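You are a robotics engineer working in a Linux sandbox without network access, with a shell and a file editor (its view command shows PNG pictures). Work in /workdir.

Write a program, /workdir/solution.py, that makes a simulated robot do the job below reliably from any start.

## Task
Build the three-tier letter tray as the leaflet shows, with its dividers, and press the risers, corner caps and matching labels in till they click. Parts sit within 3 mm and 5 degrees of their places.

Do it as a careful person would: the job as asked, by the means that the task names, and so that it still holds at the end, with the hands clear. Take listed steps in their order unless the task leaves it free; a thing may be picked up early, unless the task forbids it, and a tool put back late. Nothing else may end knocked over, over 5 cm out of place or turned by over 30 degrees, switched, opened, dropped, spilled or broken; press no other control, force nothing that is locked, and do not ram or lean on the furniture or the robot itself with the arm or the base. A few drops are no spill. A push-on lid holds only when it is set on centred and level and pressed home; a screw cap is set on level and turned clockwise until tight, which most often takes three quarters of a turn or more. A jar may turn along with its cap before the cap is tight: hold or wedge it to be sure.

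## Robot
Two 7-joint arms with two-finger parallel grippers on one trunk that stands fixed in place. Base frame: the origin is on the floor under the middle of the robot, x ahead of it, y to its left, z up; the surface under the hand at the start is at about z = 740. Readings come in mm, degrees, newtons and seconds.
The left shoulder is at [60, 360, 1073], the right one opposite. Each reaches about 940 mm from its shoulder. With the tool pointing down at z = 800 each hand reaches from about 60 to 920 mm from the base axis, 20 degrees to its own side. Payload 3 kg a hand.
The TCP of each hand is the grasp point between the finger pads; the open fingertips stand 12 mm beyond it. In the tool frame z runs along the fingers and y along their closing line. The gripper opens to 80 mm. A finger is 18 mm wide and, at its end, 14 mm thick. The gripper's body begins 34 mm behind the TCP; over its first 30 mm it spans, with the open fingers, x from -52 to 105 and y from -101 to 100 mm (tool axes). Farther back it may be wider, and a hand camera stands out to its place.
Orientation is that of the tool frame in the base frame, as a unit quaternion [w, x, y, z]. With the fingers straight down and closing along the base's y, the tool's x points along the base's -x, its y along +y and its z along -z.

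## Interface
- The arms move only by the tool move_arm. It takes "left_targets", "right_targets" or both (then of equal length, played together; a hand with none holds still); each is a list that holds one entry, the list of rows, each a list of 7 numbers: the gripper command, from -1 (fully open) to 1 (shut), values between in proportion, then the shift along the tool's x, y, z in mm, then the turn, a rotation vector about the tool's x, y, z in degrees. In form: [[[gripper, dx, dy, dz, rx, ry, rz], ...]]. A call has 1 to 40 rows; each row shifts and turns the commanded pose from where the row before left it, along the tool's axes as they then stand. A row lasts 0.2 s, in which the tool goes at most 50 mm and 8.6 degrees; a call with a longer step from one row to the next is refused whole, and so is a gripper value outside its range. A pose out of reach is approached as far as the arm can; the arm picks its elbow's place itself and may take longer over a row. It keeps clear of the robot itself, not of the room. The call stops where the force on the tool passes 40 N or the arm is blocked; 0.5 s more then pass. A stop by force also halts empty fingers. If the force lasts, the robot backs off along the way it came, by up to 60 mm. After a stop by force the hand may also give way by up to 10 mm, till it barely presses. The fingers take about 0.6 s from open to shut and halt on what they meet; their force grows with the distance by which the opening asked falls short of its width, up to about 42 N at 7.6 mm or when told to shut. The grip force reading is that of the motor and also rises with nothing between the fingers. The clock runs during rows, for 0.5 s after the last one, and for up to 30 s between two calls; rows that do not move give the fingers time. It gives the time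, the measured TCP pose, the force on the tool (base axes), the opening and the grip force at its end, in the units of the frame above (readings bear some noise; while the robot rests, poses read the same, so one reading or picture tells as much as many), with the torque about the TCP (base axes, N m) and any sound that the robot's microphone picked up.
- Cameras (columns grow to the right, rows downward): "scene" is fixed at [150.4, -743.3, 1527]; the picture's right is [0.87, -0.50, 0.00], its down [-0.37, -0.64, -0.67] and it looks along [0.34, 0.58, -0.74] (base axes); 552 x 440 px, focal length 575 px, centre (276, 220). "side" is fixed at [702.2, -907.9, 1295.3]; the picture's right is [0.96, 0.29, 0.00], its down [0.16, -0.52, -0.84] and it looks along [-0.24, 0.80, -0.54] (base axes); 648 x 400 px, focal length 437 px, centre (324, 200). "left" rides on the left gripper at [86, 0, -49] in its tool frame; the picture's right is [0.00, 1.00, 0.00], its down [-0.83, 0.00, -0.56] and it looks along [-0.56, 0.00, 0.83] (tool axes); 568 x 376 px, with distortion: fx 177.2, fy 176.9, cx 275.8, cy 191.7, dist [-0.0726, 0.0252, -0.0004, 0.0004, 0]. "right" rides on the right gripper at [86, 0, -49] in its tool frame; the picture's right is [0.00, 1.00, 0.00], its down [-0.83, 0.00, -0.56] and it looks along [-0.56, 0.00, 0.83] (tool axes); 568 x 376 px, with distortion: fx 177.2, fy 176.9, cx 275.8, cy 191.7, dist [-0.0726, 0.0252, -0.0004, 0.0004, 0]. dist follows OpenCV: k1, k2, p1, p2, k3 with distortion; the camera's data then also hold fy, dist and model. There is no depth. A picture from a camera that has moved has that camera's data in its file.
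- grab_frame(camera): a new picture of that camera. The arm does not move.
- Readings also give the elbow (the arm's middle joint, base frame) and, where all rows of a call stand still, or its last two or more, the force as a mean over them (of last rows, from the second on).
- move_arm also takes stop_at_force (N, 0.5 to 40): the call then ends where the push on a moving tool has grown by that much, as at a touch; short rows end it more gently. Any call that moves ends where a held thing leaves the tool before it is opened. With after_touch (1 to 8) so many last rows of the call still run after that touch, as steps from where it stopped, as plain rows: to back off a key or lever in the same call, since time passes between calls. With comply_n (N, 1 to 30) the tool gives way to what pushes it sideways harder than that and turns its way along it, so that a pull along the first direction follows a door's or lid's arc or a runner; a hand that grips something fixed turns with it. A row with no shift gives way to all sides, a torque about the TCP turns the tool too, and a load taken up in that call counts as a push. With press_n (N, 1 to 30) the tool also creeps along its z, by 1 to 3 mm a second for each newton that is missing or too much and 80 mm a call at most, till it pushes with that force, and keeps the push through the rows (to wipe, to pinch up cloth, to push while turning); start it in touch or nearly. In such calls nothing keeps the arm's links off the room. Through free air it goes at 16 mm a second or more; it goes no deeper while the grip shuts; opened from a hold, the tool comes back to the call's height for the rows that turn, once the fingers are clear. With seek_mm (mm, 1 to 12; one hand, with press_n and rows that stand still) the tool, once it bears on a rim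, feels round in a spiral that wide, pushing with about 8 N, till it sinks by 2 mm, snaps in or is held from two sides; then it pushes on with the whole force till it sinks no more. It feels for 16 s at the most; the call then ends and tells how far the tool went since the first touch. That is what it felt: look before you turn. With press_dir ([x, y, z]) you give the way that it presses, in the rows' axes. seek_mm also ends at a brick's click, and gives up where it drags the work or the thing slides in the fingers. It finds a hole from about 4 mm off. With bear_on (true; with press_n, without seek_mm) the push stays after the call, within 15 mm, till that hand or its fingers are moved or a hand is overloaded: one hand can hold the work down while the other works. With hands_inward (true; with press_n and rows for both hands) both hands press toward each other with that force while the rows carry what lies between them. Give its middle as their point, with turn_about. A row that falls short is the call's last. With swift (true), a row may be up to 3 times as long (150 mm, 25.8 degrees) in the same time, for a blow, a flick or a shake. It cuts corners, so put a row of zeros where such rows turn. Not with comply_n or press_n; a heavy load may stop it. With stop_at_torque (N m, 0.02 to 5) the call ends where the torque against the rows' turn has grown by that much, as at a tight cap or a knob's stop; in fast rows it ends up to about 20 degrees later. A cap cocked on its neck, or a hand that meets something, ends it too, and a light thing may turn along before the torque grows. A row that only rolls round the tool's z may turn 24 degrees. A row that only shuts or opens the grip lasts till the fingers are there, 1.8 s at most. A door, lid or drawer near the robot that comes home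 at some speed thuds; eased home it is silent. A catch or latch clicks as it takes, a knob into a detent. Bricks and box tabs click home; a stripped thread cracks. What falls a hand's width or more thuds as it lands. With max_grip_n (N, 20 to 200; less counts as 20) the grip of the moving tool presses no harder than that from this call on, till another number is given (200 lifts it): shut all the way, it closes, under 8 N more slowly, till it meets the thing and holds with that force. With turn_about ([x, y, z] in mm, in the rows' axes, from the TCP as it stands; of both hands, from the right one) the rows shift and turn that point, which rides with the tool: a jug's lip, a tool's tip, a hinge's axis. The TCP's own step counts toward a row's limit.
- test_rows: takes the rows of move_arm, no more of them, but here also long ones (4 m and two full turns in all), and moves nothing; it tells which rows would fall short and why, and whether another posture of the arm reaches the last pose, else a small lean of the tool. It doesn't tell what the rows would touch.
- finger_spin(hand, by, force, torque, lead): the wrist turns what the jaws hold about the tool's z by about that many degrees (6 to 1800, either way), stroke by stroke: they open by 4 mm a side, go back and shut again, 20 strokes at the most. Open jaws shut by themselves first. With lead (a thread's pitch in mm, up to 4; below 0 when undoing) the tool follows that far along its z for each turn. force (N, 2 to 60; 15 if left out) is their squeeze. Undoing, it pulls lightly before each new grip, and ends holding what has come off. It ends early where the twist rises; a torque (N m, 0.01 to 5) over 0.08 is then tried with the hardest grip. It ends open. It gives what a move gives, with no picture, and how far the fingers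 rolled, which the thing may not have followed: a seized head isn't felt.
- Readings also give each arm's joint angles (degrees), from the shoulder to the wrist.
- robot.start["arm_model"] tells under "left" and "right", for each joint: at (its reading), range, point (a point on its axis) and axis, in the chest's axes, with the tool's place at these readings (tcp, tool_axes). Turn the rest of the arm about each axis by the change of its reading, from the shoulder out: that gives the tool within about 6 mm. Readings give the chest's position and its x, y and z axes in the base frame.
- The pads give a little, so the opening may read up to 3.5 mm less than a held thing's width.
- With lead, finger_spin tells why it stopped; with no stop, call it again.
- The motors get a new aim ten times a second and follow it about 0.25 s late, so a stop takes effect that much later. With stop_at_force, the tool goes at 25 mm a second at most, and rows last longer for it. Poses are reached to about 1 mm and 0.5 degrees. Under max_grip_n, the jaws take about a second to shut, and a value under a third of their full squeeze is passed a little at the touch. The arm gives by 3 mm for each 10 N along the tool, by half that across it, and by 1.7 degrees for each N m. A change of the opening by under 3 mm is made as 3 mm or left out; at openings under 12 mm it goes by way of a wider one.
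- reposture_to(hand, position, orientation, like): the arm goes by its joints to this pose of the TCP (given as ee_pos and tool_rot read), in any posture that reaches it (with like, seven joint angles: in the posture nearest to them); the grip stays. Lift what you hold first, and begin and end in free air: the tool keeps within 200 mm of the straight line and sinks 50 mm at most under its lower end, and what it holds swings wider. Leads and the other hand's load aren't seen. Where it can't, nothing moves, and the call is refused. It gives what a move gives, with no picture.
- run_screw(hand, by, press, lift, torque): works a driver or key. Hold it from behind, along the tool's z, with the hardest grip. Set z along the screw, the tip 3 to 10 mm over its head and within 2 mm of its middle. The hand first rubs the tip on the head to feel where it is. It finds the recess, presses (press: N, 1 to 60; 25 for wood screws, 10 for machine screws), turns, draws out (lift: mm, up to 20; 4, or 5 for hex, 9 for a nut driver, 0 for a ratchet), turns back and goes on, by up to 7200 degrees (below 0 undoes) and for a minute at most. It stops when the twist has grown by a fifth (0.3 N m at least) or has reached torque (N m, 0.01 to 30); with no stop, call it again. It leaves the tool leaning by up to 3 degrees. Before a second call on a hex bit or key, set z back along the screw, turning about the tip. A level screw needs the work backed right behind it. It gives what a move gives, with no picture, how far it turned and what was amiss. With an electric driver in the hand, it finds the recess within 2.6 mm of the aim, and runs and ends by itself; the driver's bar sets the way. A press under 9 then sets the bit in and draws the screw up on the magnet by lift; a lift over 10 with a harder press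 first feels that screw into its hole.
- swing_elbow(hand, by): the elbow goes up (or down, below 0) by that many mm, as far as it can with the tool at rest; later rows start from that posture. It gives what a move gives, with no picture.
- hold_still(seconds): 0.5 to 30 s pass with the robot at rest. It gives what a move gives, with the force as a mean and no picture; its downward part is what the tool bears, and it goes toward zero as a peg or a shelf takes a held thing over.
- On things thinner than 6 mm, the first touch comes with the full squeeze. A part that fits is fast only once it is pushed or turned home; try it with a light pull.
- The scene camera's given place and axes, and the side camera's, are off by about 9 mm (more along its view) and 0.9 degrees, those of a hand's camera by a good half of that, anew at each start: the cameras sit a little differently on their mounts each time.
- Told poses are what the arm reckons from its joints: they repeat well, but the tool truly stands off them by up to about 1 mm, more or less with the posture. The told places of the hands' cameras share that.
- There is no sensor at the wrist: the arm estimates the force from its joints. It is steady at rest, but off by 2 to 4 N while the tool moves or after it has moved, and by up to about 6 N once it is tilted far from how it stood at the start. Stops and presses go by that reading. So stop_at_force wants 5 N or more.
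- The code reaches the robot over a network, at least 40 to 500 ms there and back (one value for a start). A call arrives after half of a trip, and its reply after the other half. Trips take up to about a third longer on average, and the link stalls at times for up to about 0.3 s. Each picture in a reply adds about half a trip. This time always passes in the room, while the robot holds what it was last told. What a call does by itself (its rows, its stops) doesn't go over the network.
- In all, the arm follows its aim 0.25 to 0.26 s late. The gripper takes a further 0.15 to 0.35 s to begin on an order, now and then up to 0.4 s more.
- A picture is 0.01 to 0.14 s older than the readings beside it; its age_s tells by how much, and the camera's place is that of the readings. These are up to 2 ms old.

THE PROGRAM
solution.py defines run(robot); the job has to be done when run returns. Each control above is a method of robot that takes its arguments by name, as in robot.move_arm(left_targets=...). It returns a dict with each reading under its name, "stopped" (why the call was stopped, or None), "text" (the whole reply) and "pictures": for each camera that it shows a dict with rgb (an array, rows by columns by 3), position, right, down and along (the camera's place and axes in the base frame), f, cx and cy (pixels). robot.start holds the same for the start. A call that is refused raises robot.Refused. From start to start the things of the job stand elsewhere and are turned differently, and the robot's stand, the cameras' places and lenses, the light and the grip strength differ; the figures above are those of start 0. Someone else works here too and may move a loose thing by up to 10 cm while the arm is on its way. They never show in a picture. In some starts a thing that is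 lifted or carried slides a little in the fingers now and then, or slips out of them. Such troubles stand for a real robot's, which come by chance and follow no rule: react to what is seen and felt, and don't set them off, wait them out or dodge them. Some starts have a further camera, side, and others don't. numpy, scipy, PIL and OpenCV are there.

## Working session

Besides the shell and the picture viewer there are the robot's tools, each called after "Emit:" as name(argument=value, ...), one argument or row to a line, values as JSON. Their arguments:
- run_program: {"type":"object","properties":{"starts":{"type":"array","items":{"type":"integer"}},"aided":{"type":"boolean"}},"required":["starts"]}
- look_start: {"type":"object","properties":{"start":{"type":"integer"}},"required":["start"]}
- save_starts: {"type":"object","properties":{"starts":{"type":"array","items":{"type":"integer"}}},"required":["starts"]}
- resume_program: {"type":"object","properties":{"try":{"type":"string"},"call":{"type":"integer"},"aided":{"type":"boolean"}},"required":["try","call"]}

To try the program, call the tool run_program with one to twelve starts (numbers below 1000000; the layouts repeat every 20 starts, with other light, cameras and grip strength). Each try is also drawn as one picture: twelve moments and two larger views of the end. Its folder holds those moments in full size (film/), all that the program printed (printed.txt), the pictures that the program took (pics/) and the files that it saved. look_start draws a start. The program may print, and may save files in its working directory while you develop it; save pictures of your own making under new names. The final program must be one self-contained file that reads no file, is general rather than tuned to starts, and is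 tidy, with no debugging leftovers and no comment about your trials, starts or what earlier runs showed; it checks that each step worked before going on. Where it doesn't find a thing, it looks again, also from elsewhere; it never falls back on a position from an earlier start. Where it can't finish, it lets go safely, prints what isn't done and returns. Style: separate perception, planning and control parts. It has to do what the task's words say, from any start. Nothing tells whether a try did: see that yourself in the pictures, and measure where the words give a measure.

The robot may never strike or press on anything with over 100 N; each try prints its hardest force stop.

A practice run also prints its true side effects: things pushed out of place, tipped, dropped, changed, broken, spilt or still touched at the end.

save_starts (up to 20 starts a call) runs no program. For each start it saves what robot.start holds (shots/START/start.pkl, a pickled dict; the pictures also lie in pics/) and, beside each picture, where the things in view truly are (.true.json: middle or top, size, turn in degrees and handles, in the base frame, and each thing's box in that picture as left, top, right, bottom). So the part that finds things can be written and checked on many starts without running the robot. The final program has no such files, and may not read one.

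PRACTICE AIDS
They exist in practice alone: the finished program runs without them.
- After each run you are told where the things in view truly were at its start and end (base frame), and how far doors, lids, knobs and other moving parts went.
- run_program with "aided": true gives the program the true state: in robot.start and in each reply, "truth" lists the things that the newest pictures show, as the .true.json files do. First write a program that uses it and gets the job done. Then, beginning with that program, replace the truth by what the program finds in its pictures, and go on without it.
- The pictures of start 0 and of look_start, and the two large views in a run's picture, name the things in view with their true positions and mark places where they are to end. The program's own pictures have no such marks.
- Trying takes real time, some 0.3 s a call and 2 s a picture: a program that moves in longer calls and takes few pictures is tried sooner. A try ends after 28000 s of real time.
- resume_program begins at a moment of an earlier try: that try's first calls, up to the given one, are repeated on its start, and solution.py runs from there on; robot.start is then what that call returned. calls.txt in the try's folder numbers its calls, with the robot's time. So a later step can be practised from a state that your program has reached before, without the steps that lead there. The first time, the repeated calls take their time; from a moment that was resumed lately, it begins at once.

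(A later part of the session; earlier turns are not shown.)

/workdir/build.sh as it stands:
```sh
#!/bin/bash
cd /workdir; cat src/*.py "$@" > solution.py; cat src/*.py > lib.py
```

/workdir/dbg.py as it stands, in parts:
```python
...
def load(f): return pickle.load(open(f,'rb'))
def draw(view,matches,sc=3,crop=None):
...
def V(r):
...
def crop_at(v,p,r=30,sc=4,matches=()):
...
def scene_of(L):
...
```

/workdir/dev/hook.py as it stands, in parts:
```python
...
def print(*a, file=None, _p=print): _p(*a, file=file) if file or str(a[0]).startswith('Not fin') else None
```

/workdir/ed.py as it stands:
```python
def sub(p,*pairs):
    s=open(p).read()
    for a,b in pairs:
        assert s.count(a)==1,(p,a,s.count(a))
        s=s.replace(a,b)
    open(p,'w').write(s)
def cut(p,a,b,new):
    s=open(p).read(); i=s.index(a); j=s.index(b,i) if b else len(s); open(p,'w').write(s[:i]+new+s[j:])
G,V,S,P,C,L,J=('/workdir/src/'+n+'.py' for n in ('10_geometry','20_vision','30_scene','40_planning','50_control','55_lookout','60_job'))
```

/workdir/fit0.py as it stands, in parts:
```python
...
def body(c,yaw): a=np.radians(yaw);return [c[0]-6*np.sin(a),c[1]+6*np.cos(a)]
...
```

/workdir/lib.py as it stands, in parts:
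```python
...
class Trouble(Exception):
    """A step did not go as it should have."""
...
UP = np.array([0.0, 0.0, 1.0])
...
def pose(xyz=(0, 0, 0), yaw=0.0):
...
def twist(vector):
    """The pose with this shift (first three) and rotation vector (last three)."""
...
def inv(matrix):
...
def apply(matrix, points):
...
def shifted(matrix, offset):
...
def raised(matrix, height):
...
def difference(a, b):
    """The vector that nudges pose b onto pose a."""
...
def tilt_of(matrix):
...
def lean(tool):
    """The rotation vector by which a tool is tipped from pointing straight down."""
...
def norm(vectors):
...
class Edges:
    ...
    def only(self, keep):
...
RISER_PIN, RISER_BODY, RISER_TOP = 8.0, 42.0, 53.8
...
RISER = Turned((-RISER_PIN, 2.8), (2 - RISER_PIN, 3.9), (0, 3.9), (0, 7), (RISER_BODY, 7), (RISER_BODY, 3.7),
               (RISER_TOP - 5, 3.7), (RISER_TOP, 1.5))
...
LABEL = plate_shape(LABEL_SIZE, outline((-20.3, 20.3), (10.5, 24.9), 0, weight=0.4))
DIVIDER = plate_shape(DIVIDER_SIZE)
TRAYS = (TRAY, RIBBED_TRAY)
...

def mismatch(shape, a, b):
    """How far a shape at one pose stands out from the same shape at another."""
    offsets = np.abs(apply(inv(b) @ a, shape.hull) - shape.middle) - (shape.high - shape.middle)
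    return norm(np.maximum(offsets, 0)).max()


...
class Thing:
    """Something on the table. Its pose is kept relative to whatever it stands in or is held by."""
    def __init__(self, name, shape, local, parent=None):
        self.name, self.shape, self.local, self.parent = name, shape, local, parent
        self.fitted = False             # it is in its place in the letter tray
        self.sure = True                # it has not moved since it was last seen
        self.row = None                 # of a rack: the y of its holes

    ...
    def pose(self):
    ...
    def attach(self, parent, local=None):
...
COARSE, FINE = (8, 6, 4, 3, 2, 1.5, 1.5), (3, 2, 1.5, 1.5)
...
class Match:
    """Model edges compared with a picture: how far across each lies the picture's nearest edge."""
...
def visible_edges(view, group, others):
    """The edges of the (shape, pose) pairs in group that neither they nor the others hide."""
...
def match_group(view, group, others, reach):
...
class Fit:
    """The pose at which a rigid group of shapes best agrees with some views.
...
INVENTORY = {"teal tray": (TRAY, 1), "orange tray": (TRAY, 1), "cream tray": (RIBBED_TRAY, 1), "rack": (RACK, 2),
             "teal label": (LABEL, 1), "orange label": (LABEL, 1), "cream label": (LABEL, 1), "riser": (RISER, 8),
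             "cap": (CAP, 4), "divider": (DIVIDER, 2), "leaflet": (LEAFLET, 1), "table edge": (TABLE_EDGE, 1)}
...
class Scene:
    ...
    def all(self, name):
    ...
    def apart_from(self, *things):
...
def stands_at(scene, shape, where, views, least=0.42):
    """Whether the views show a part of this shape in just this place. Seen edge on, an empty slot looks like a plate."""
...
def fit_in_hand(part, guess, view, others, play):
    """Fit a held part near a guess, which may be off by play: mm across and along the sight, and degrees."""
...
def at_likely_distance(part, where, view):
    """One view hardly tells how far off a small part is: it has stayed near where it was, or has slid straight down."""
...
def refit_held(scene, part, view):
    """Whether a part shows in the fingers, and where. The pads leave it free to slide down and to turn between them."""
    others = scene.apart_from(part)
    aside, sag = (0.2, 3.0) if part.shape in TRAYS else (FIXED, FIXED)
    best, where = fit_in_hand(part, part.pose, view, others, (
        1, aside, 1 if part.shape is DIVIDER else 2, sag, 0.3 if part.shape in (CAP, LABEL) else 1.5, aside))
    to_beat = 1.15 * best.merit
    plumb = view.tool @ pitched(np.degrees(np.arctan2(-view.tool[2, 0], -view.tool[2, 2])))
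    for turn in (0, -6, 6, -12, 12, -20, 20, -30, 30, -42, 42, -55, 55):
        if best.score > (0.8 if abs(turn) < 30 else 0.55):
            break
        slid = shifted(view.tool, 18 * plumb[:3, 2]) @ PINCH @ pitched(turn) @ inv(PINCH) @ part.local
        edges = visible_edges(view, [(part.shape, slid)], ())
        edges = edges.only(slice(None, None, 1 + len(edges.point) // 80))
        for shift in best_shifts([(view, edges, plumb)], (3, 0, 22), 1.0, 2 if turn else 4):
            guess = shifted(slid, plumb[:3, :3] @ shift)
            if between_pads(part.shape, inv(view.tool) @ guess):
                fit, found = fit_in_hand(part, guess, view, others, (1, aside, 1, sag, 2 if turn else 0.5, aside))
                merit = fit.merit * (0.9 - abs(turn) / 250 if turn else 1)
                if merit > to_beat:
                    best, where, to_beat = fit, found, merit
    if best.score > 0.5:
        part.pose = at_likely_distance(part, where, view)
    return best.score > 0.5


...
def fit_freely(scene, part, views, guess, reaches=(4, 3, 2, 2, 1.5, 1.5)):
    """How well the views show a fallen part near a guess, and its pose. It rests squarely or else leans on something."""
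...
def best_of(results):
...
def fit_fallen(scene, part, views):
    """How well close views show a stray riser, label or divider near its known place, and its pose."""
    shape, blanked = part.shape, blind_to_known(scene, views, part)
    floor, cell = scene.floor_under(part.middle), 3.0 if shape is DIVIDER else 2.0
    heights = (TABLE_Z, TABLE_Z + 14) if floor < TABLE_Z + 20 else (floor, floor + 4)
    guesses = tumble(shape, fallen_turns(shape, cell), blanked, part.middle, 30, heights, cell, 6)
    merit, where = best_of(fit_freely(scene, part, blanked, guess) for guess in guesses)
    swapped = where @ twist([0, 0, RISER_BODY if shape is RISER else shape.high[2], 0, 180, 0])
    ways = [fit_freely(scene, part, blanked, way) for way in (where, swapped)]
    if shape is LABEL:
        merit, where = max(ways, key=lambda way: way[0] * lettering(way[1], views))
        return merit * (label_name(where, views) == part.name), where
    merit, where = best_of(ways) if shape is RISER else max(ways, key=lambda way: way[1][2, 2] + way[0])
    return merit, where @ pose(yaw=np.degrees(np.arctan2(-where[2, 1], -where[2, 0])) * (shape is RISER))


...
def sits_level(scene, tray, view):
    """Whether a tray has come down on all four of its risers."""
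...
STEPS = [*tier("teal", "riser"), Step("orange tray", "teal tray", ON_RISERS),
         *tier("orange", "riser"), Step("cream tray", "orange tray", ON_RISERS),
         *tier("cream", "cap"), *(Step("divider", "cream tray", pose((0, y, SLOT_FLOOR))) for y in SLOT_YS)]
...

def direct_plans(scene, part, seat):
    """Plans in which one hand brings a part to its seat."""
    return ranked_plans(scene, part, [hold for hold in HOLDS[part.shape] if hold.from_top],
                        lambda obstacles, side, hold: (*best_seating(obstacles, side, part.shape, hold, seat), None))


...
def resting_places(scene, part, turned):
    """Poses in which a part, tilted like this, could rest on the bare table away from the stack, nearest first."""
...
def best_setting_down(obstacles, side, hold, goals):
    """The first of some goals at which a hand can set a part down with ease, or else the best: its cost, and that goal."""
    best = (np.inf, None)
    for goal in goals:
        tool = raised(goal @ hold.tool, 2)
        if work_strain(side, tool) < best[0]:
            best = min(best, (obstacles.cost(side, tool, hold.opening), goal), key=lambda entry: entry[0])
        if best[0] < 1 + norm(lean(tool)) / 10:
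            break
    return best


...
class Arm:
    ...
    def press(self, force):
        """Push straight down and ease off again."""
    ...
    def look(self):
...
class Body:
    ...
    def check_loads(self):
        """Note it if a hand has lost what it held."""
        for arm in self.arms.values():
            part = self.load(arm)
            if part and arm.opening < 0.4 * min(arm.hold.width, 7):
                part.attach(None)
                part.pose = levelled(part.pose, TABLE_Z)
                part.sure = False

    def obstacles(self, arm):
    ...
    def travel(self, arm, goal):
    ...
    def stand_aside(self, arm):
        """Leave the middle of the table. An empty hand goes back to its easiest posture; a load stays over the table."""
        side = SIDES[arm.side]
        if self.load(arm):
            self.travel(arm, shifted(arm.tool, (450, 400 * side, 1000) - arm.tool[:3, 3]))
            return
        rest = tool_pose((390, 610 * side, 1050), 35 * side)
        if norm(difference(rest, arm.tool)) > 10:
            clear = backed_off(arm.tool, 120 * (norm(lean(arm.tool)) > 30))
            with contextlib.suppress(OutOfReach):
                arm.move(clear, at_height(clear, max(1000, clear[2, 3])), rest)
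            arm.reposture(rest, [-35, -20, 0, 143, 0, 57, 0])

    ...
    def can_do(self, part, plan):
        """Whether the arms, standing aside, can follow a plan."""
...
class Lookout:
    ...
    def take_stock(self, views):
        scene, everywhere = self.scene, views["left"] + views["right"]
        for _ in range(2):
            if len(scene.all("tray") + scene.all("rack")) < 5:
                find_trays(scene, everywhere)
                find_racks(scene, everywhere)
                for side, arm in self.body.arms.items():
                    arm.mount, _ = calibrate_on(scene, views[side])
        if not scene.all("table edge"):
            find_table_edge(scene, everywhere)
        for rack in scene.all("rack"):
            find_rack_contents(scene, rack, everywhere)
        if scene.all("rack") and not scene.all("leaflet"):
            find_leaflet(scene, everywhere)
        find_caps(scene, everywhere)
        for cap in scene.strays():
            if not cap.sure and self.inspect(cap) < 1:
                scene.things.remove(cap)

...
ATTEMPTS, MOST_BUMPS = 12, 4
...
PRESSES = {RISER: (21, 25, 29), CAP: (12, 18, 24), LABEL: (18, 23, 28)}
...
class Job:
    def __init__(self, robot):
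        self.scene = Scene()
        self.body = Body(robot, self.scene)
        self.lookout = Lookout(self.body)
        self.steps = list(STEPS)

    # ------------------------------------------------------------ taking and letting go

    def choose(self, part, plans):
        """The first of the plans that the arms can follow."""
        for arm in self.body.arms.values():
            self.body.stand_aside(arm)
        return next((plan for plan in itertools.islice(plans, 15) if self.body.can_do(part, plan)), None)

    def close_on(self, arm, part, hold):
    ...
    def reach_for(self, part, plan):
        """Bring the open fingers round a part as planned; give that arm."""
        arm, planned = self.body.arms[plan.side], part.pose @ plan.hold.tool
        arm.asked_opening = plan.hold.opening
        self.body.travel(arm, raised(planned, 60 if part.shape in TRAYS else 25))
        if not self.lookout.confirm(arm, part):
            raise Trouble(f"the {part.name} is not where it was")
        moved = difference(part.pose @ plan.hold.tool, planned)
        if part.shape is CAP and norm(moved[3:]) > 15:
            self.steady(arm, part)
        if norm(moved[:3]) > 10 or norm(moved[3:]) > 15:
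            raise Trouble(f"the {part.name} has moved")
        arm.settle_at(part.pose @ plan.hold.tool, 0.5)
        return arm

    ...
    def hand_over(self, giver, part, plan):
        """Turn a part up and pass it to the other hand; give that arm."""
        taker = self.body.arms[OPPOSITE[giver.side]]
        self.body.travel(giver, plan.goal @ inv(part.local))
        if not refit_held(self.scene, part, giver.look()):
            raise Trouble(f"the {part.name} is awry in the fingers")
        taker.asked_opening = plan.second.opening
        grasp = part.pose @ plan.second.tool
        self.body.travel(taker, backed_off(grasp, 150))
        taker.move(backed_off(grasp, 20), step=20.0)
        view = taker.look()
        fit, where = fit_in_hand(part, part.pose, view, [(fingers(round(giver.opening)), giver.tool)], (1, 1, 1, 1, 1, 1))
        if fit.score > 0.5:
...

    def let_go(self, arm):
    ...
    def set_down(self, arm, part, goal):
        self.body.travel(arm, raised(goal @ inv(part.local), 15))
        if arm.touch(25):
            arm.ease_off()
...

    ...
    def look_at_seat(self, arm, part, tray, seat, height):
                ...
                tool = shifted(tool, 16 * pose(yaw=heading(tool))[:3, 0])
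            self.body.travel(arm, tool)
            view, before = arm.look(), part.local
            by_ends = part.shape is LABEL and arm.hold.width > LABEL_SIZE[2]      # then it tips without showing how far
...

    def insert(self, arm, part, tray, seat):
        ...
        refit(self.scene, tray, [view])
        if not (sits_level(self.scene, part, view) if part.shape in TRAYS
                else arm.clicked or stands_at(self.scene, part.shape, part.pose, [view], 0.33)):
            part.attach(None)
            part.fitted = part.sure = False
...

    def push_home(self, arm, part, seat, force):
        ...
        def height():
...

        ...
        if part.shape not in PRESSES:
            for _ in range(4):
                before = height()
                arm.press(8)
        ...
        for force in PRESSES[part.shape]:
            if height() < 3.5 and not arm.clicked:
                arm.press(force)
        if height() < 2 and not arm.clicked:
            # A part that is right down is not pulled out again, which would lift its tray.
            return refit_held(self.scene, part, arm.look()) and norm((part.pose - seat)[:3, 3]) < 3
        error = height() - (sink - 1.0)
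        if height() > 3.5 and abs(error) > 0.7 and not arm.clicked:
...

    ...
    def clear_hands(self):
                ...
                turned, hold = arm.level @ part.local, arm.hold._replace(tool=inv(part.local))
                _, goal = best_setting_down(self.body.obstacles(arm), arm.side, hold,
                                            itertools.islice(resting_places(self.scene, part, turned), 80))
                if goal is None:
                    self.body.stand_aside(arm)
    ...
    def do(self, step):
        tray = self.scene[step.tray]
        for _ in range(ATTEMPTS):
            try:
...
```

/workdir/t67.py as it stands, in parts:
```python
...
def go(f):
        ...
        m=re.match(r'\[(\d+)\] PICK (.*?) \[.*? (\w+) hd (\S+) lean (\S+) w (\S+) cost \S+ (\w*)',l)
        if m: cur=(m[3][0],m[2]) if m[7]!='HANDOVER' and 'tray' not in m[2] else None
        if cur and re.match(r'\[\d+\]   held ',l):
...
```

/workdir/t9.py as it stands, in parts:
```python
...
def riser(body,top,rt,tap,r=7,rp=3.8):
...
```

```bash
cd /workdir && cat > t69.py <<'E'
# fit_fallen again on logged inspections, with corrected views
from dbg import *
import glob,re,sys,lib
from multiprocessing import Pool
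def episodes(kind):
    E=[]
    for f in sorted(glob.glob('runs/02[345789]*/log.txt')):
        vs=sorted(glob.glob(f[:-7]+'v*.pkl'))
        for l in open(f):
            m=re.match(r'\[(\d+)\]   fallen (.*?) ([-\d.]+) \[(.*?)\]',l)
            if m and kind in m[2]:
                fs=[v for v in vs if int(v[-8:-4])<=int(m[1])][-2:]
                E.append(dict(id=f'{f[5:8]}/{f[14:-8]}:{m[1]}',name=m[2],old=float(m[3]),m=np.array(m[4].split(),float),fs=fs))
    return E
def one(e):
    rs=[load(f) for f in e['fs']]
    if not all('inspect' in r['by'] for r in rs): rs=rs[1:]
    sc=scene_of(rs[-1]['scene']); shape=INVENTORY[e['name']][0]
    sc.things=[t for t in sc.things if not(t.shape is shape and t.parent is None and norm(t.middle-e['m'])<50)]
    part=Thing(e['name'],shape,pose(e['m']-shape.middle)); M=[]; old=lib.fit_freely
    def ff(*a): r=old(*a); M.append(r); return r
    lib.fit_freely=ff
    merit,w=fit_fallen(sc,part,[V(r) for r in rs]); lib.fit_freely=old
    truth=[t for t in rs[-1]['truth'] or [] if e['name'].split()[-1] in t['name']]
    return dict(e,merit=merit,w=w,ways=[m for m,_ in M[-2:]],m=apply(w,shape.middle),near=min([norm(apply(w,shape.middle)-t['centre']) for t in truth]+[99]))
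if __name__=='__main__':
    cv2.setNumThreads(1)
    R=Pool(2).map(one,[e for e in episodes(sys.argv[1]) if e['old']>float(sys.argv[2])],1); pickle.dump(R,open('t48.pkl','wb'))
    for r in R: print(r['id'],r['name'][:3],'old %.2f new %.2f'%(r['old'],r['merit']),np.array(r['ways']),'tilt %.0f'%tilt_of(r['w']),'near %.0f'%r['near'])
E
time OMP_NUM_THREADS=1 python t69.py riser 0.4
```

```text
023/0:208 ris old 0.65 new 0.63 [0.63 0.58] tilt 90 near 2
023/0:234 ris old 0.82 new 0.79 [0.79 0.73] tilt 90 near 1
023/0:395 ris old 0.73 new 0.67 [0.67 0.66] tilt 90 near 0
023/0:491 ris old 0.76 new 0.78 [0.78 0.74] tilt 90 near 2
023/10:187 ris old 0.86 new 0.82 [0.82 0.72] tilt 90 near 1
023/16:268 ris old 0.43 new 0.24 [0.24 0.18] tilt 90 near 55
023/4:582 ris old 0.50 new 0.11 [0.11 0.08] tilt 53 near 99
023/7:211 ris old 0.44 new 0.00 [0. 0.] tilt 90 near 99
023/7:221 ris old 0.45 new 0.00 [0. 0.] tilt 152 near 99
023/7:354 ris old 0.67 new 0.61 [0.61 0.6 ] tilt 90 near 3
023/7:380 ris old 0.82 new 0.83 [0.83 0.76] tilt 90 near 1
023/7:810 ris old 0.74 new 0.83 [0.83 0.76] tilt 90 near 2
023/7:835 ris old 0.68 new 0.79 [0.79 0.69] tilt 90 near 1
023/7:913 ris old 0.82 new 0.84 [0.84 0.79] tilt 90 near 1
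023/8:206 ris old 0.74 new 0.74 [0.71 0.74] tilt 90 near 3
023/8:267 ris old 0.50 new 0.74 [0.74 0.63] tilt 180 near 1
023/8:542 ris old 0.75 new 0.75 [0.75 0.7 ] tilt 90 near 1
023/8:751 ris old 0.43 new 0.00 [0. 0.] tilt 75 near 99
024/110:362 ris old 0.80 new 0.79 [0.79 0.79] tilt 90 near 1
024/110:386 ris old 0.65 new 0.60 [0.6  0.53] tilt 90 near 1
025/200:291 ris old 0.50 new 0.51 [0.51 0.47] tilt 90 near 1
025/200:421 ris old 0.71 new 0.71 [0.71 0.64] tilt 90 near 2
025/200:499 ris old 0.57 new 0.56 [0.56 0.56] tilt 79 near 1
025/200:595 ris old 0.44 new 0.47 [0.47 0.47] tilt 102 near 4
025/200:663 ris old 0.47 new 0.45 [0.45 0.42] tilt 90 near 0
025/200:707 ris old 0.64 new 0.64 [0.64 0.59] tilt 90 near 1
025/200:799 ris old 0.72 new 0.72 [0.72 0.68] tilt 90 near 1
025/206:155 ris old 0.62 new 0.62 [0.62 0.55] tilt 90 near 1
025/206:184 ris old 0.87 new 0.86 [0.86 0.75] tilt 90 near 1
025/207:201 ris old 0.67 new 0.67 [0.67 0.36] tilt 0 near 0
025/209:204 ris old 0.59 new 0.62 [0.58 0.62] tilt 65 near 2
025/219:152 ris old 0.61 new 0.61 [0.61 0.56] tilt 53 near 2
025/219:176 ris old 0.83 new 0.82 [0.82 0.77] tilt 90 near 1
025/219:488 ris old 0.65 new 0.66 [0.66 0.65] tilt 90 near 1
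real	2m22.129s
user	4m34.365s
sys	0m0.760s
```

```bash
cd /workdir && cat > t70.py <<'E'
# which way up is a riser in the hand? merits of both ways in the views between a handover pick and its seat
from dbg import *
import glob,re,sys
SW=twist([0,0,RISER_BODY,0,180,0])
def both(part,v,others):
    out=[]
    for w in (part.pose,part.pose@SW):
        frame=pose(apply(w,(0,0,21))); f=Fit([(RISER,inv(frame)@w)],frame,[v],(1,1,1,1,1,1),FINE,others); ww=f.pose@inv(frame)@w
        e=visible_edges(v,[(RISER,ww)],others); z=apply(inv(ww),e.point)[:,2]
        m=Match(v,e.only((z<-4)|(z>46)),1.5); out.append((f.score,m.agreeing,m.share.sum(),ww))
    return out
ims=[]
for f in sorted(glob.glob('runs/02[345]*/log.txt')):
    cur=None; vs=sorted(glob.glob(f[:-7]+'v*.pkl'))
    for l in open(f):
        if 'PICK' in l: cur=int(l[1:l.index(']')]) if 'PICK riser' in l and 'HANDOVER' in l else None
        if cur and 'touch' in l:
            c=int(l[1:l.index(']')]); s=''; row=[]
            for g in [v for v in vs if cur<int(v[-8:-4])<c][1:4]:
                r=load(g); v=V(r); sc=scene_of(r['scene']); part=min(sc.all('riser'),key=lambda t:norm(t.middle-v.tool[:3,3]))
                a,b=both(part,v,sc.apart_from(part)); s+=f' | {r["by"][-2][:4]} {a[0]:.2f} {b[0]:.2f} {a[1]:.0f}/{a[2]:.0f} {b[1]:.0f}/{b[2]:.0f}'
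                row.append(cv2.resize(crop_at(v,part.middle,80,2,[match_group(v,[(RISER,a[3])],(),1.5)]),(260,260)))
            print(f[5:-8],cur,s); cur=None; ims.append(np.hstack((row*3)[:3]))
ims=ims[-10:]
cv2.imwrite('v/a.png',np.vstack([np.hstack(ims[k:k+2]) for k in range(0,len(ims)-1,2)]))
E
python t70.py
```

```text
023_start0 238  | hand 0.91 0.82 48/53 30/44 | hand 0.71 0.68 19/44 24/50 | look 0.86 0.78 29/47 26/56
023_start0 495  | hand 0.81 0.70 33/49 10/37 | hand 0.74 0.74 22/43 29/49 | look 0.72 0.64 22/48 16/55
023_start7 384  | hand 0.84 0.74 44/52 22/43 | hand 0.84 0.78 30/42 25/48 | look 0.86 0.80 32/46 29/53
023_start7 917  | hand 0.76 0.72 31/48 20/35 | hand 0.85 0.86 26/42 29/48 | look 0.84 0.79 29/47 28/53
023_start8 210  | hand 0.71 0.81 24/49 24/34 | hand 0.73 0.78 25/45 39/53 | look 0.76 0.85 17/49 41/57
023_start8 546  | hand 0.83 0.71 39/53 14/39 | hand 0.74 0.72 21/43 20/50 | look 0.86 0.78 36/47 30/54
024_start110 390  | hand 0.67 0.57 33/53 12/39 | hand 0.75 0.69 25/43 22/50 | look 0.62 0.63 21/47 23/55
025_start200 425  | hand 0.78 0.66 38/53 11/40 | hand 0.72 0.71 21/43 22/50 | look 0.74 0.74 29/47 30/54
025_start200 803  | hand 0.87 0.75 47/53 25/45 | hand 0.70 0.64 10/45 14/54 | look 0.75 0.70 27/49 24/59
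025_start206 188  | hand 0.86 0.74 39/48 13/36 | hand 0.73 0.71 21/44 26/52 | look 0.71 0.64 30/49 26/56
025_start209 208  | hand 0.77 0.88 39/65 34/43 | hand 0.58 0.59 18/45 23/53 | look 0.40 0.46 13/50 28/59
025_start219 180  | hand 0.88 0.74 44/52 20/46 | hand 0.74 0.69 23/44 19/49 | look 0.73 0.63 27/47 22/56
```

View /workdir/v/a.png

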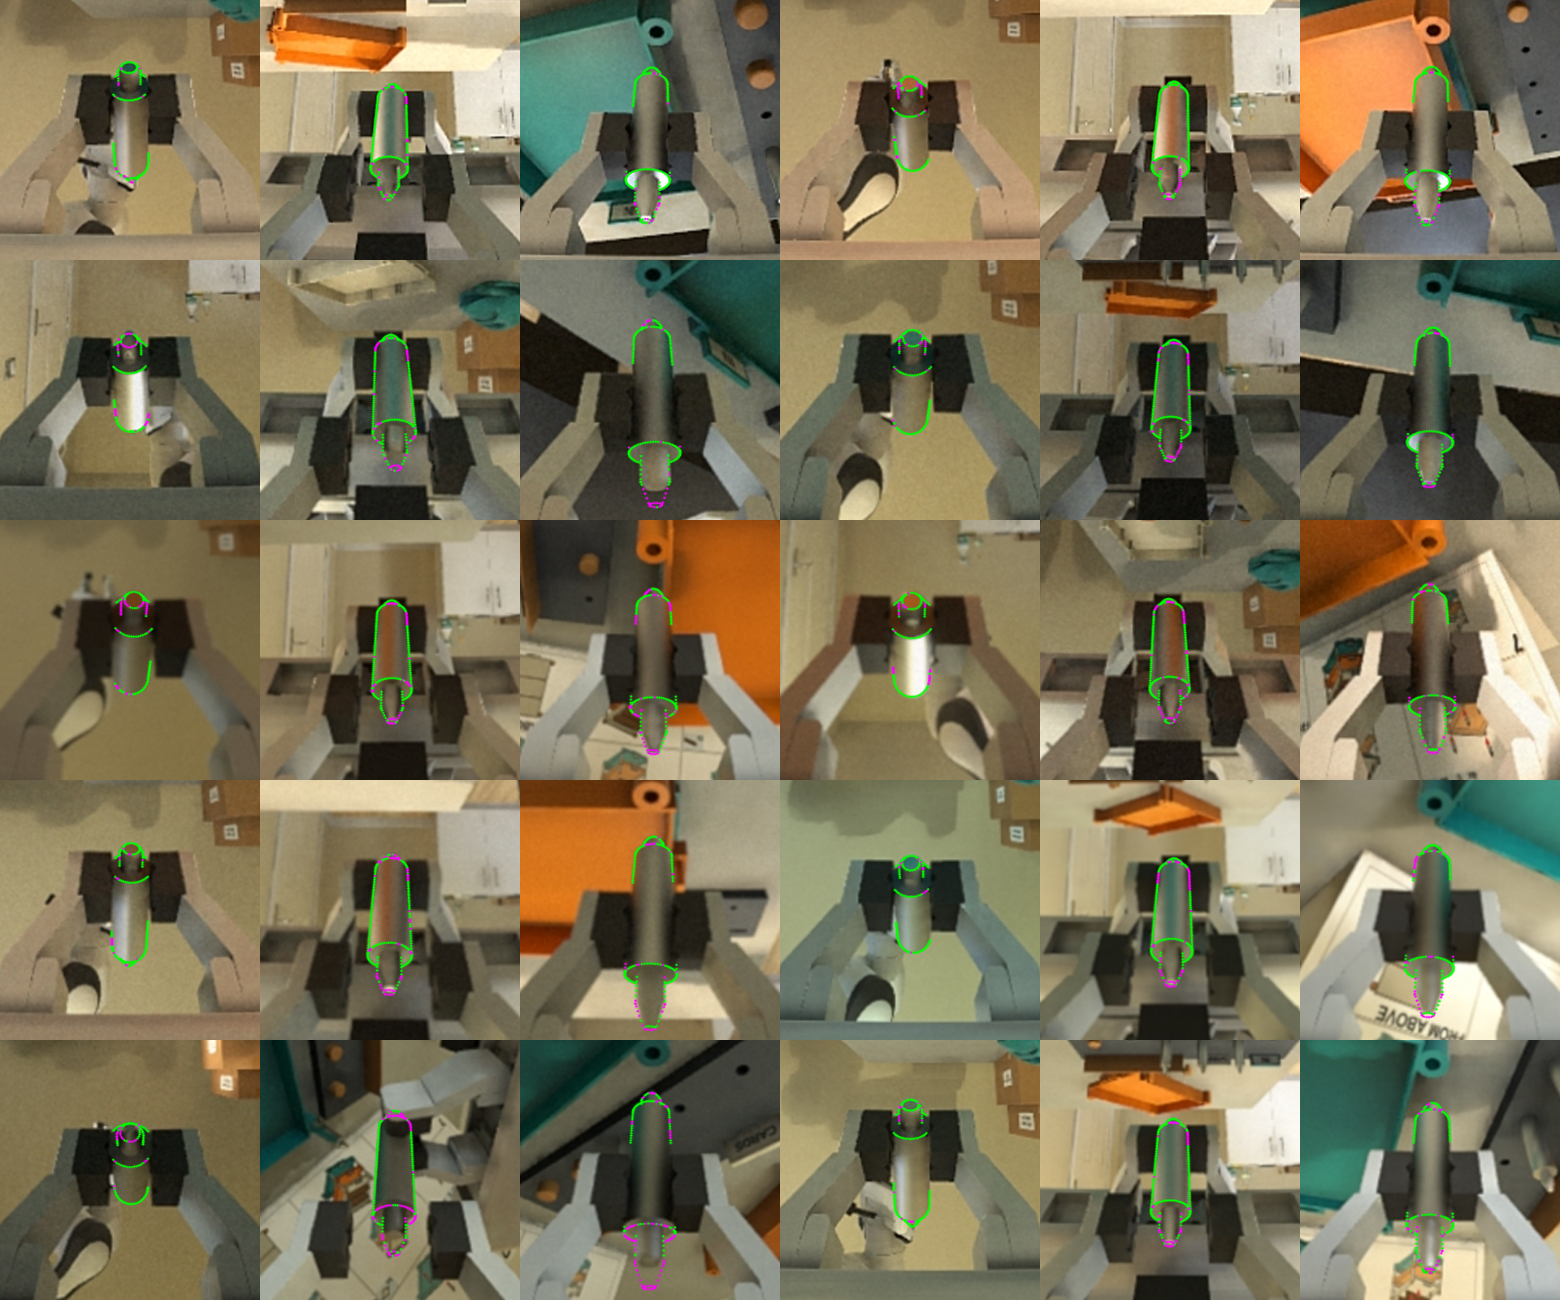

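```bash
cd /workdir && python lg.py runs/025_start219 | cut -c1-330 | tail -8; grep -n "SETDOWN\|fell short\|out of reach" runs/025_start219/log.txt | sed -n 1,12p | cut -c1-260; grep -c "DONE riser" runs/02[345]*/log.txt | awk -F: '{s+=$2} END {print s}'; for d in runs/02[345]_*; do python lg.py $d | grep -v '\*' | grep "OK" | grep -v "tray\|divider" | sed "s|^|$d |" | cut -c1-150; done
```

```text
[264] teal label l l0 w27  t766.6 SETDOWN !![276]the_left_arm_fell_short SETDOWN t752.2 F0.96@340,410,743
[293] teal label l l0 w47 HAND t752.5 t0.9 p*-0.7 OK
[332] riser r l0 w13  t0.9 p*-0.4 OK
[362] riser l l0 w13  t0.5 p*-0.9 OK
[392] orange tray l l0 w3  !![401]DROP_orange_tray_[518._166._876.]
[417] orange tray l l13 w3  t-0.4 p:-1.5 OK
[447] riser r l0 w13  !![458]DROP_riser_[362._-61._910.] F0.65@363,42,747
[491] riser l l24 w60  SETDOWN !![505]the_left_arm_fell_short SETDOWN SETDOWN SETDOWN SETDOWN SETDOWN SETDOWN SETDOWN SETDOWN SETDOWN SETDOWN !![515]LOST_could_not_be_fitted SETDOWN !![516]the_left_arm_fell_short SETDOWN SETDOWN SETDOWN SETDOWN SETDOWN SETDOWN SETDOWN SETDOWN SETDOWN SETDOWN SETDOWN !![527]LOST_could_not_be_fitt
6:[67] SETDOWN cap [440. 350. 748.]
38:[164] SETDOWN riser [363. 352. 747.]
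72:[275] SETDOWN teal label [343. 384. 743.]
73:[276]   # ['left hand out of reach, approached as far as the arm can: row 5 (row 5: joint 4 at its end (1 is at the shoulder); short by 16.0 mm and 0.0 degrees)']
74:[276] TROUBLE the left arm fell short
75:[276] SETDOWN teal label [343. 424. 743.]
154:[504] SETDOWN riser [383. 371. 747.]
155:[505]   # ['left hand out of reach, approached as far as the arm can: row 15 (row 15: joint 1, 6 at its end (1 is at the shoulder); short by 11.0 mm and 3.0 degrees)']
156:[505] TROUBLE the left arm fell short
157:[505] SETDOWN riser [383. 371. 747.]
158:[506]   # ['left hand out of reach, approached as far as the arm can: row 2 (row 2: joint 1, 6 at its end (1 is at the shoulder); short by 16.0 mm and 4.0 degrees)']
159:[506] TROUBLE the left arm fell short
221
runs/024_start108 [123] teal label l l0 w47  t10.7 p:10.6 t3.5 p:-3.6 p:-3.6 p:-3.9 p:-5.0 OK
runs/024_start110 [81] teal label l l0 w47  t0.6 p:0.5 p:0.4 p:-0.7 t-3.3 p:-5.8 p:-5.8 p:-5.7 OK
runs/025_start209 [208] riser l l13 w13 HAND t0.3 p:0.0 p:0.0 p:-0.3 OK
```

```bash
cd /workdir && python - <<'E'
from ed import *
sub(G,('''def mismatch(shape, a, b):''','''def end_for_end(shape, where):
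    """The pose of a riser, label or divider that fills the same space the other way up."""
    return where @ twist([0, 0, RISER_BODY if shape is RISER else shape.high[2], 0, 180, 0])


def mismatch(shape, a, b):'''),
('''        self.row = None ''','''        self.handled = False            # a hand has set it down, so it is known which way round it lies
        self.row = None '''))
sub(S,('''    swapped = where @ twist([0, 0, RISER_BODY if shape is RISER else shape.high[2], 0, 180, 0])
    ways = [fit_freely(scene, part, blanked, way) for way in (where, swapped)]
''','''    ways = [fit_freely(scene, part, blanked, way) for way in (where, end_for_end(shape, where))]
'''),
('''    merit, where = best_of(ways) if shape is RISER else max(ways, key=lambda way: way[1][2, 2] + way[0])
''','''    likely = UP if shape is DIVIDER else 0.1 * part.handled * part.pose[:3, 2]
    merit, where = max(ways, key=lambda way: way[0] + way[1][:3, 2] @ likely)
'''),
('''    if best.score > 0.5:
        part.pose = at_likely_distance(part, where, view)
    return best.score > 0.5
''','''    if best.score > 0.4:
        part.pose = at_likely_distance(part, where, view)
    return best.score > 0.4


def seems_upside_down(scene, riser, view):
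    """Whether a held riser shows better with its long pin where the short one was thought to be."""
    scores = [fit_in_hand(riser, way, view, scene.apart_from(riser), np.ones(6))[0].score
              for way in (riser.pose, end_for_end(RISER, riser.pose))]
    return scores[1] > scores[0]
'''))
sub(C,('''            self.travel(arm, shifted(arm.tool, (450, 400 * side, 1000) - arm.tool[:3, 3]))
''','''            with contextlib.suppress(OutOfReach):
                self.travel(arm, shifted(arm.tool, (480, 400 * side, 1000) - arm.tool[:3, 3]))
'''))
sub(P,('if best[0] < 1 + norm(lean(tool)) / 10:','if best[0] < 0.3 + norm(lean(tool)) / 10:'))
sub(J,('''        self.steps = list(STEPS)
''','''        self.steps = list(STEPS)
        self.visits = []            # (side, tool) wherever a hand has set out to take or leave something for this step
'''),
('''    def choose(self, part, plans):
        """The first of the plans that the arms can follow."""
        for arm in self.body.arms.values():
            self.body.stand_aside(arm)
        return next((plan for plan in itertools.islice(plans, 15) if self.body.can_do(part, plan)), None)
''','''    def tries(self, side, tool):
        return sum(side == other and norm(difference(tool, there)) < 10 for other, there in self.visits)

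    def choose(self, part, plans):
        """The first of the plans that the arms can follow; those that have failed before come last."""
        def tries(plan):
            return self.tries(plan.side, part.pose @ plan.hold.tool)

        for arm in self.body.arms.values():
            self.body.stand_aside(arm)
        return next((plan for plan in fresh_first(itertools.islice(plans, 15), tries) if self.body.can_do(part, plan)), None)
'''),
('''        arm.asked_opening = plan.hold.opening
        self.body.travel(arm, raised(planned,''','''        arm.asked_opening = plan.hold.opening
        self.visits.append((arm.side, planned))
        self.body.travel(arm, raised(planned,'''),
('''        if not refit_held(self.scene, part, giver.look()):
            raise Trouble(f"the {part.name} is awry in the fingers")
''','''        view = giver.look()
        if not refit_held(self.scene, part, view):
            raise Trouble(f"the {part.name} is awry in the fingers")
        if part.shape is RISER and seems_upside_down(self.scene, part, view):
            part.pose = end_for_end(RISER, part.pose)
            raise Trouble("the riser is the wrong way up")
'''),
('''        self.body.travel(arm, raised(goal @ inv(part.local), 15))
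''','''        self.visits.append((arm.side, goal @ inv(part.local)))
        self.body.travel(arm, raised(goal @ inv(part.local), 15))
'''),
('''        part.attach(None)
        part.sure = False
        self.let_go(arm)
''','''        part.attach(None)
        part.sure, part.handled = False, True
        self.let_go(arm)
'''),
('''            self.body.travel(arm, tool)
            view, before''','''            elif part.shape is LABEL:               # aside, or its edges would merge with the pocket's
                tool = shifted(tool, -10 * tray.pose[:3, 1])
            self.body.travel(arm, tool)
            view, before'''),
('''        if not (sits_level(self.scene, part, view) if part.shape in TRAYS
                else arm.clicked or stands_at(self.scene, part.shape, part.pose, [view], 0.33)):
''','''        if not (sits_level(self.scene, part, view) if part.shape in TRAYS
                else part.shape in PRESSES or stands_at(self.scene, part.shape, part.pose, [view], 0.33)):
'''),
('''        if height() < 2 and not arm.clicked:
            # A part that is right down is not pulled out again, which would lift its tray.
            return refit_held(self.scene, part, arm.look()) and norm((part.pose - seat)[:3, 3]) < 3
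''','''        if height() < 2 and not arm.clicked and part.shape is RISER:
            if refit_held(self.scene, part, arm.look()) and height() < 2:
                part.pose = end_for_end(RISER, part.pose)
                raise Trouble("the riser goes in without a click, as only its long pin does")
            return False
'''),
('''                _, goal = best_setting_down(self.body.obstacles(arm), arm.side, hold,
                                            itertools.islice(resting_places(self.scene, part, turned), 80))
''','''                places = itertools.islice(resting_places(self.scene, part, turned), 80)
                _, goal = best_setting_down(self.body.obstacles(arm), arm.side, hold,
                                            (place for place in places if not self.tries(arm.side, place @ hold.tool)))
'''),
('''        tray = self.scene[step.tray]
        for _ in range(ATTEMPTS):''','''        tray, self.visits = self.scene[step.tray], []
        for _ in range(ATTEMPTS):'''),
('''    for _ in range(2):
        with contextlib.suppress(Trouble, Lost):''','''    for _ in range(4):
        with contextlib.suppress(Trouble, Lost):'''))
sub(P,('''def direct_plans(scene''','''def fresh_first(plans, tries):
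    """The plans that have not been tried, in their order, and then the others, least tried first."""
    tried = []
    for plan in plans:
        if tries(plan):
            tried.append(plan)
        else:
            yield plan
    yield from sorted(tried, key=tries)


def direct_plans(scene'''))
E
./build.sh && python -c "import lib"; python lg.py runs/023_start8 | sed -n 5,9p | cut -c1-200
```

```text
[168] riser l l0 w13  !![177]DROP_riser_[335._108._839.] F0.74@356,78,751
[210] riser r l0 w13 HAND t0.6 p:0.5 p:-1.5 p:-10.0 !![254]is_awry_in_the_fingers SETDOWN t773.6 F0.5@343,370,771
[270] riser l l0 w13  t5.5 p:0.1 p:-1.7 p:-4.4 p:-9.1 t7.3 p:7.3 t-0.6 p:0.6 p:0.6 p:-0.6 t-0.6 p:-0.5 p:0.1 p:0.7 t-0.6 p:0.6 p:-0.3 p:0.3 t-0.6 p:-0.6 p:-0.5 p:-0.3 t-0.4 p:-0.1 p:-0.2 p:-0.4 t6.7 p
[546] riser l l0 w13 HAND t0.3 p*-1.3 OK
[588] riser r l0 w13  !![597]DROP_riser_[378._-41._839.] F0.15@432,143,752 F0.15@469,142,746 F0.25@499,141,756 F0.17@325,-128,778 F0.32@316,287,759 F0.16@590,570,762 F0.38@425,-295,758 F0.43@218,252,7
```

```bash
cd /workdir && python - <<'E'
from ed import *
sub(J,('''            if height() < 3.5 and not arm.clicked:
                arm.press(force)''','''            if -2.5 < height() < 3.5 and not arm.clicked:
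                arm.press(force)'''))
E
./build.sh; for s in 201 205 204; do grep -n "DROP.*tray\|loose\|LOST\|met some" runs/025_start$s/log.txt | cut -c1-150 | head -7; ls runs/025_start$s/v*.pkl | tail -24 | sed 's/.*\/v//;s/.pkl//' | tr '\n' ' '; echo; done
```

```text
149:[497] TROUBLE DROP cream tray [ 489. -130.  947.]
158:[510]   loose cream tray False [491.43  -8.48 755.  ] tilt 0 yaw -89
165:[544]   loose cream tray False [491.43  -8.48 755.  ] tilt 0 yaw -89
172:[578]   loose cream tray False [491.43  -8.48 755.  ] tilt 0 yaw -89
173:[578] TROUBLE LOST the cream tray is not to be found
0485 0504 0507 0510 0515 0518 0521 0524 0527 0532 0535 0538 0541 0544 0549 0552 0555 0558 0561 0566 0569 0572 0575 0578 
126:[408] TROUBLE DROP cream tray [ 460. -132.  948.]
135:[421]   loose cream tray False [471.14  -8.27 755.  ] tilt 0 yaw -89
142:[455]   loose cream tray False [471.14  -8.27 755.  ] tilt 0 yaw -89
149:[489]   loose cream tray False [471.14  -8.27 755.  ] tilt 0 yaw -89
150:[489] TROUBLE LOST the cream tray is not to be found
0401 0415 0418 0421 0426 0429 0432 0435 0438 0443 0446 0449 0452 0455 0460 0463 0466 0469 0472 0477 0480 0483 0486 0489 
57:[240] TROUBLE DROP orange tray [485. 316. 877.]
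66:[253]   loose orange tray True [491.98 306.42 783.1 ] tilt 18 yaw -89
70:[259] TROUBLE the left hand met something
74:[265] TROUBLE the left hand met something
78:[271] TROUBLE the left hand met something
82:[277] TROUBLE the left hand met something
86:[283] TROUBLE the left hand met something
0147 0156 0174 0179 0188 0204 0209 0217 0228 0233 0247 0250 0253 0258 0264 0270 0276 0282 0288 0294 0300 0306 0312 0318 
```

```bash
cd /workdir && python - <<'E'
from dbg import *
ims=[]
for s,cs in ((201,(504,507,510)),(205,(415,418,421)),(204,(247,253,258))):
    row=[]
    for c in cs:
        r=load(f'runs/025_start{s}/v{c:04d}.pkl'); v=V(r); sc=scene_of(r['scene'])
        ms=[match_group(v,[(t.shape,t.pose)],sc.apart_from(t),2) for t in sc.things if t.name.endswith('orange tray')] if c==258 else []
        row.append(draw(v,ms,1))
    ims.append(np.hstack(row)); print([(t['name'],t['centre'],t.get('turn')) for t in r['truth'] if 'tray' in t['name'] and 'div' not in t['name']])
cv2.imwrite('v/a.png',np.vstack(ims))
E
```

```text
[('teal letter tray', [489.0, 21.0, 756.0], None), ('orange letter tray', [489.0, 21.0, 829.0], None), ('cream letter tray', [508.0, -104.0, 849.0], None)]
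[('teal letter tray', [487.0, 25.0, 756.0], None), ('orange letter tray', [487.0, 25.0, 829.0], None), ('cream letter tray', [415.0, -125.0, 837.0], None)]
[('teal letter tray', [488.0, 70.0, 756.0], None), ('orange letter tray', [493.0, 306.0, 784.0], None), ('cream letter tray', [458.0, -336.0, 755.0], None)]
```

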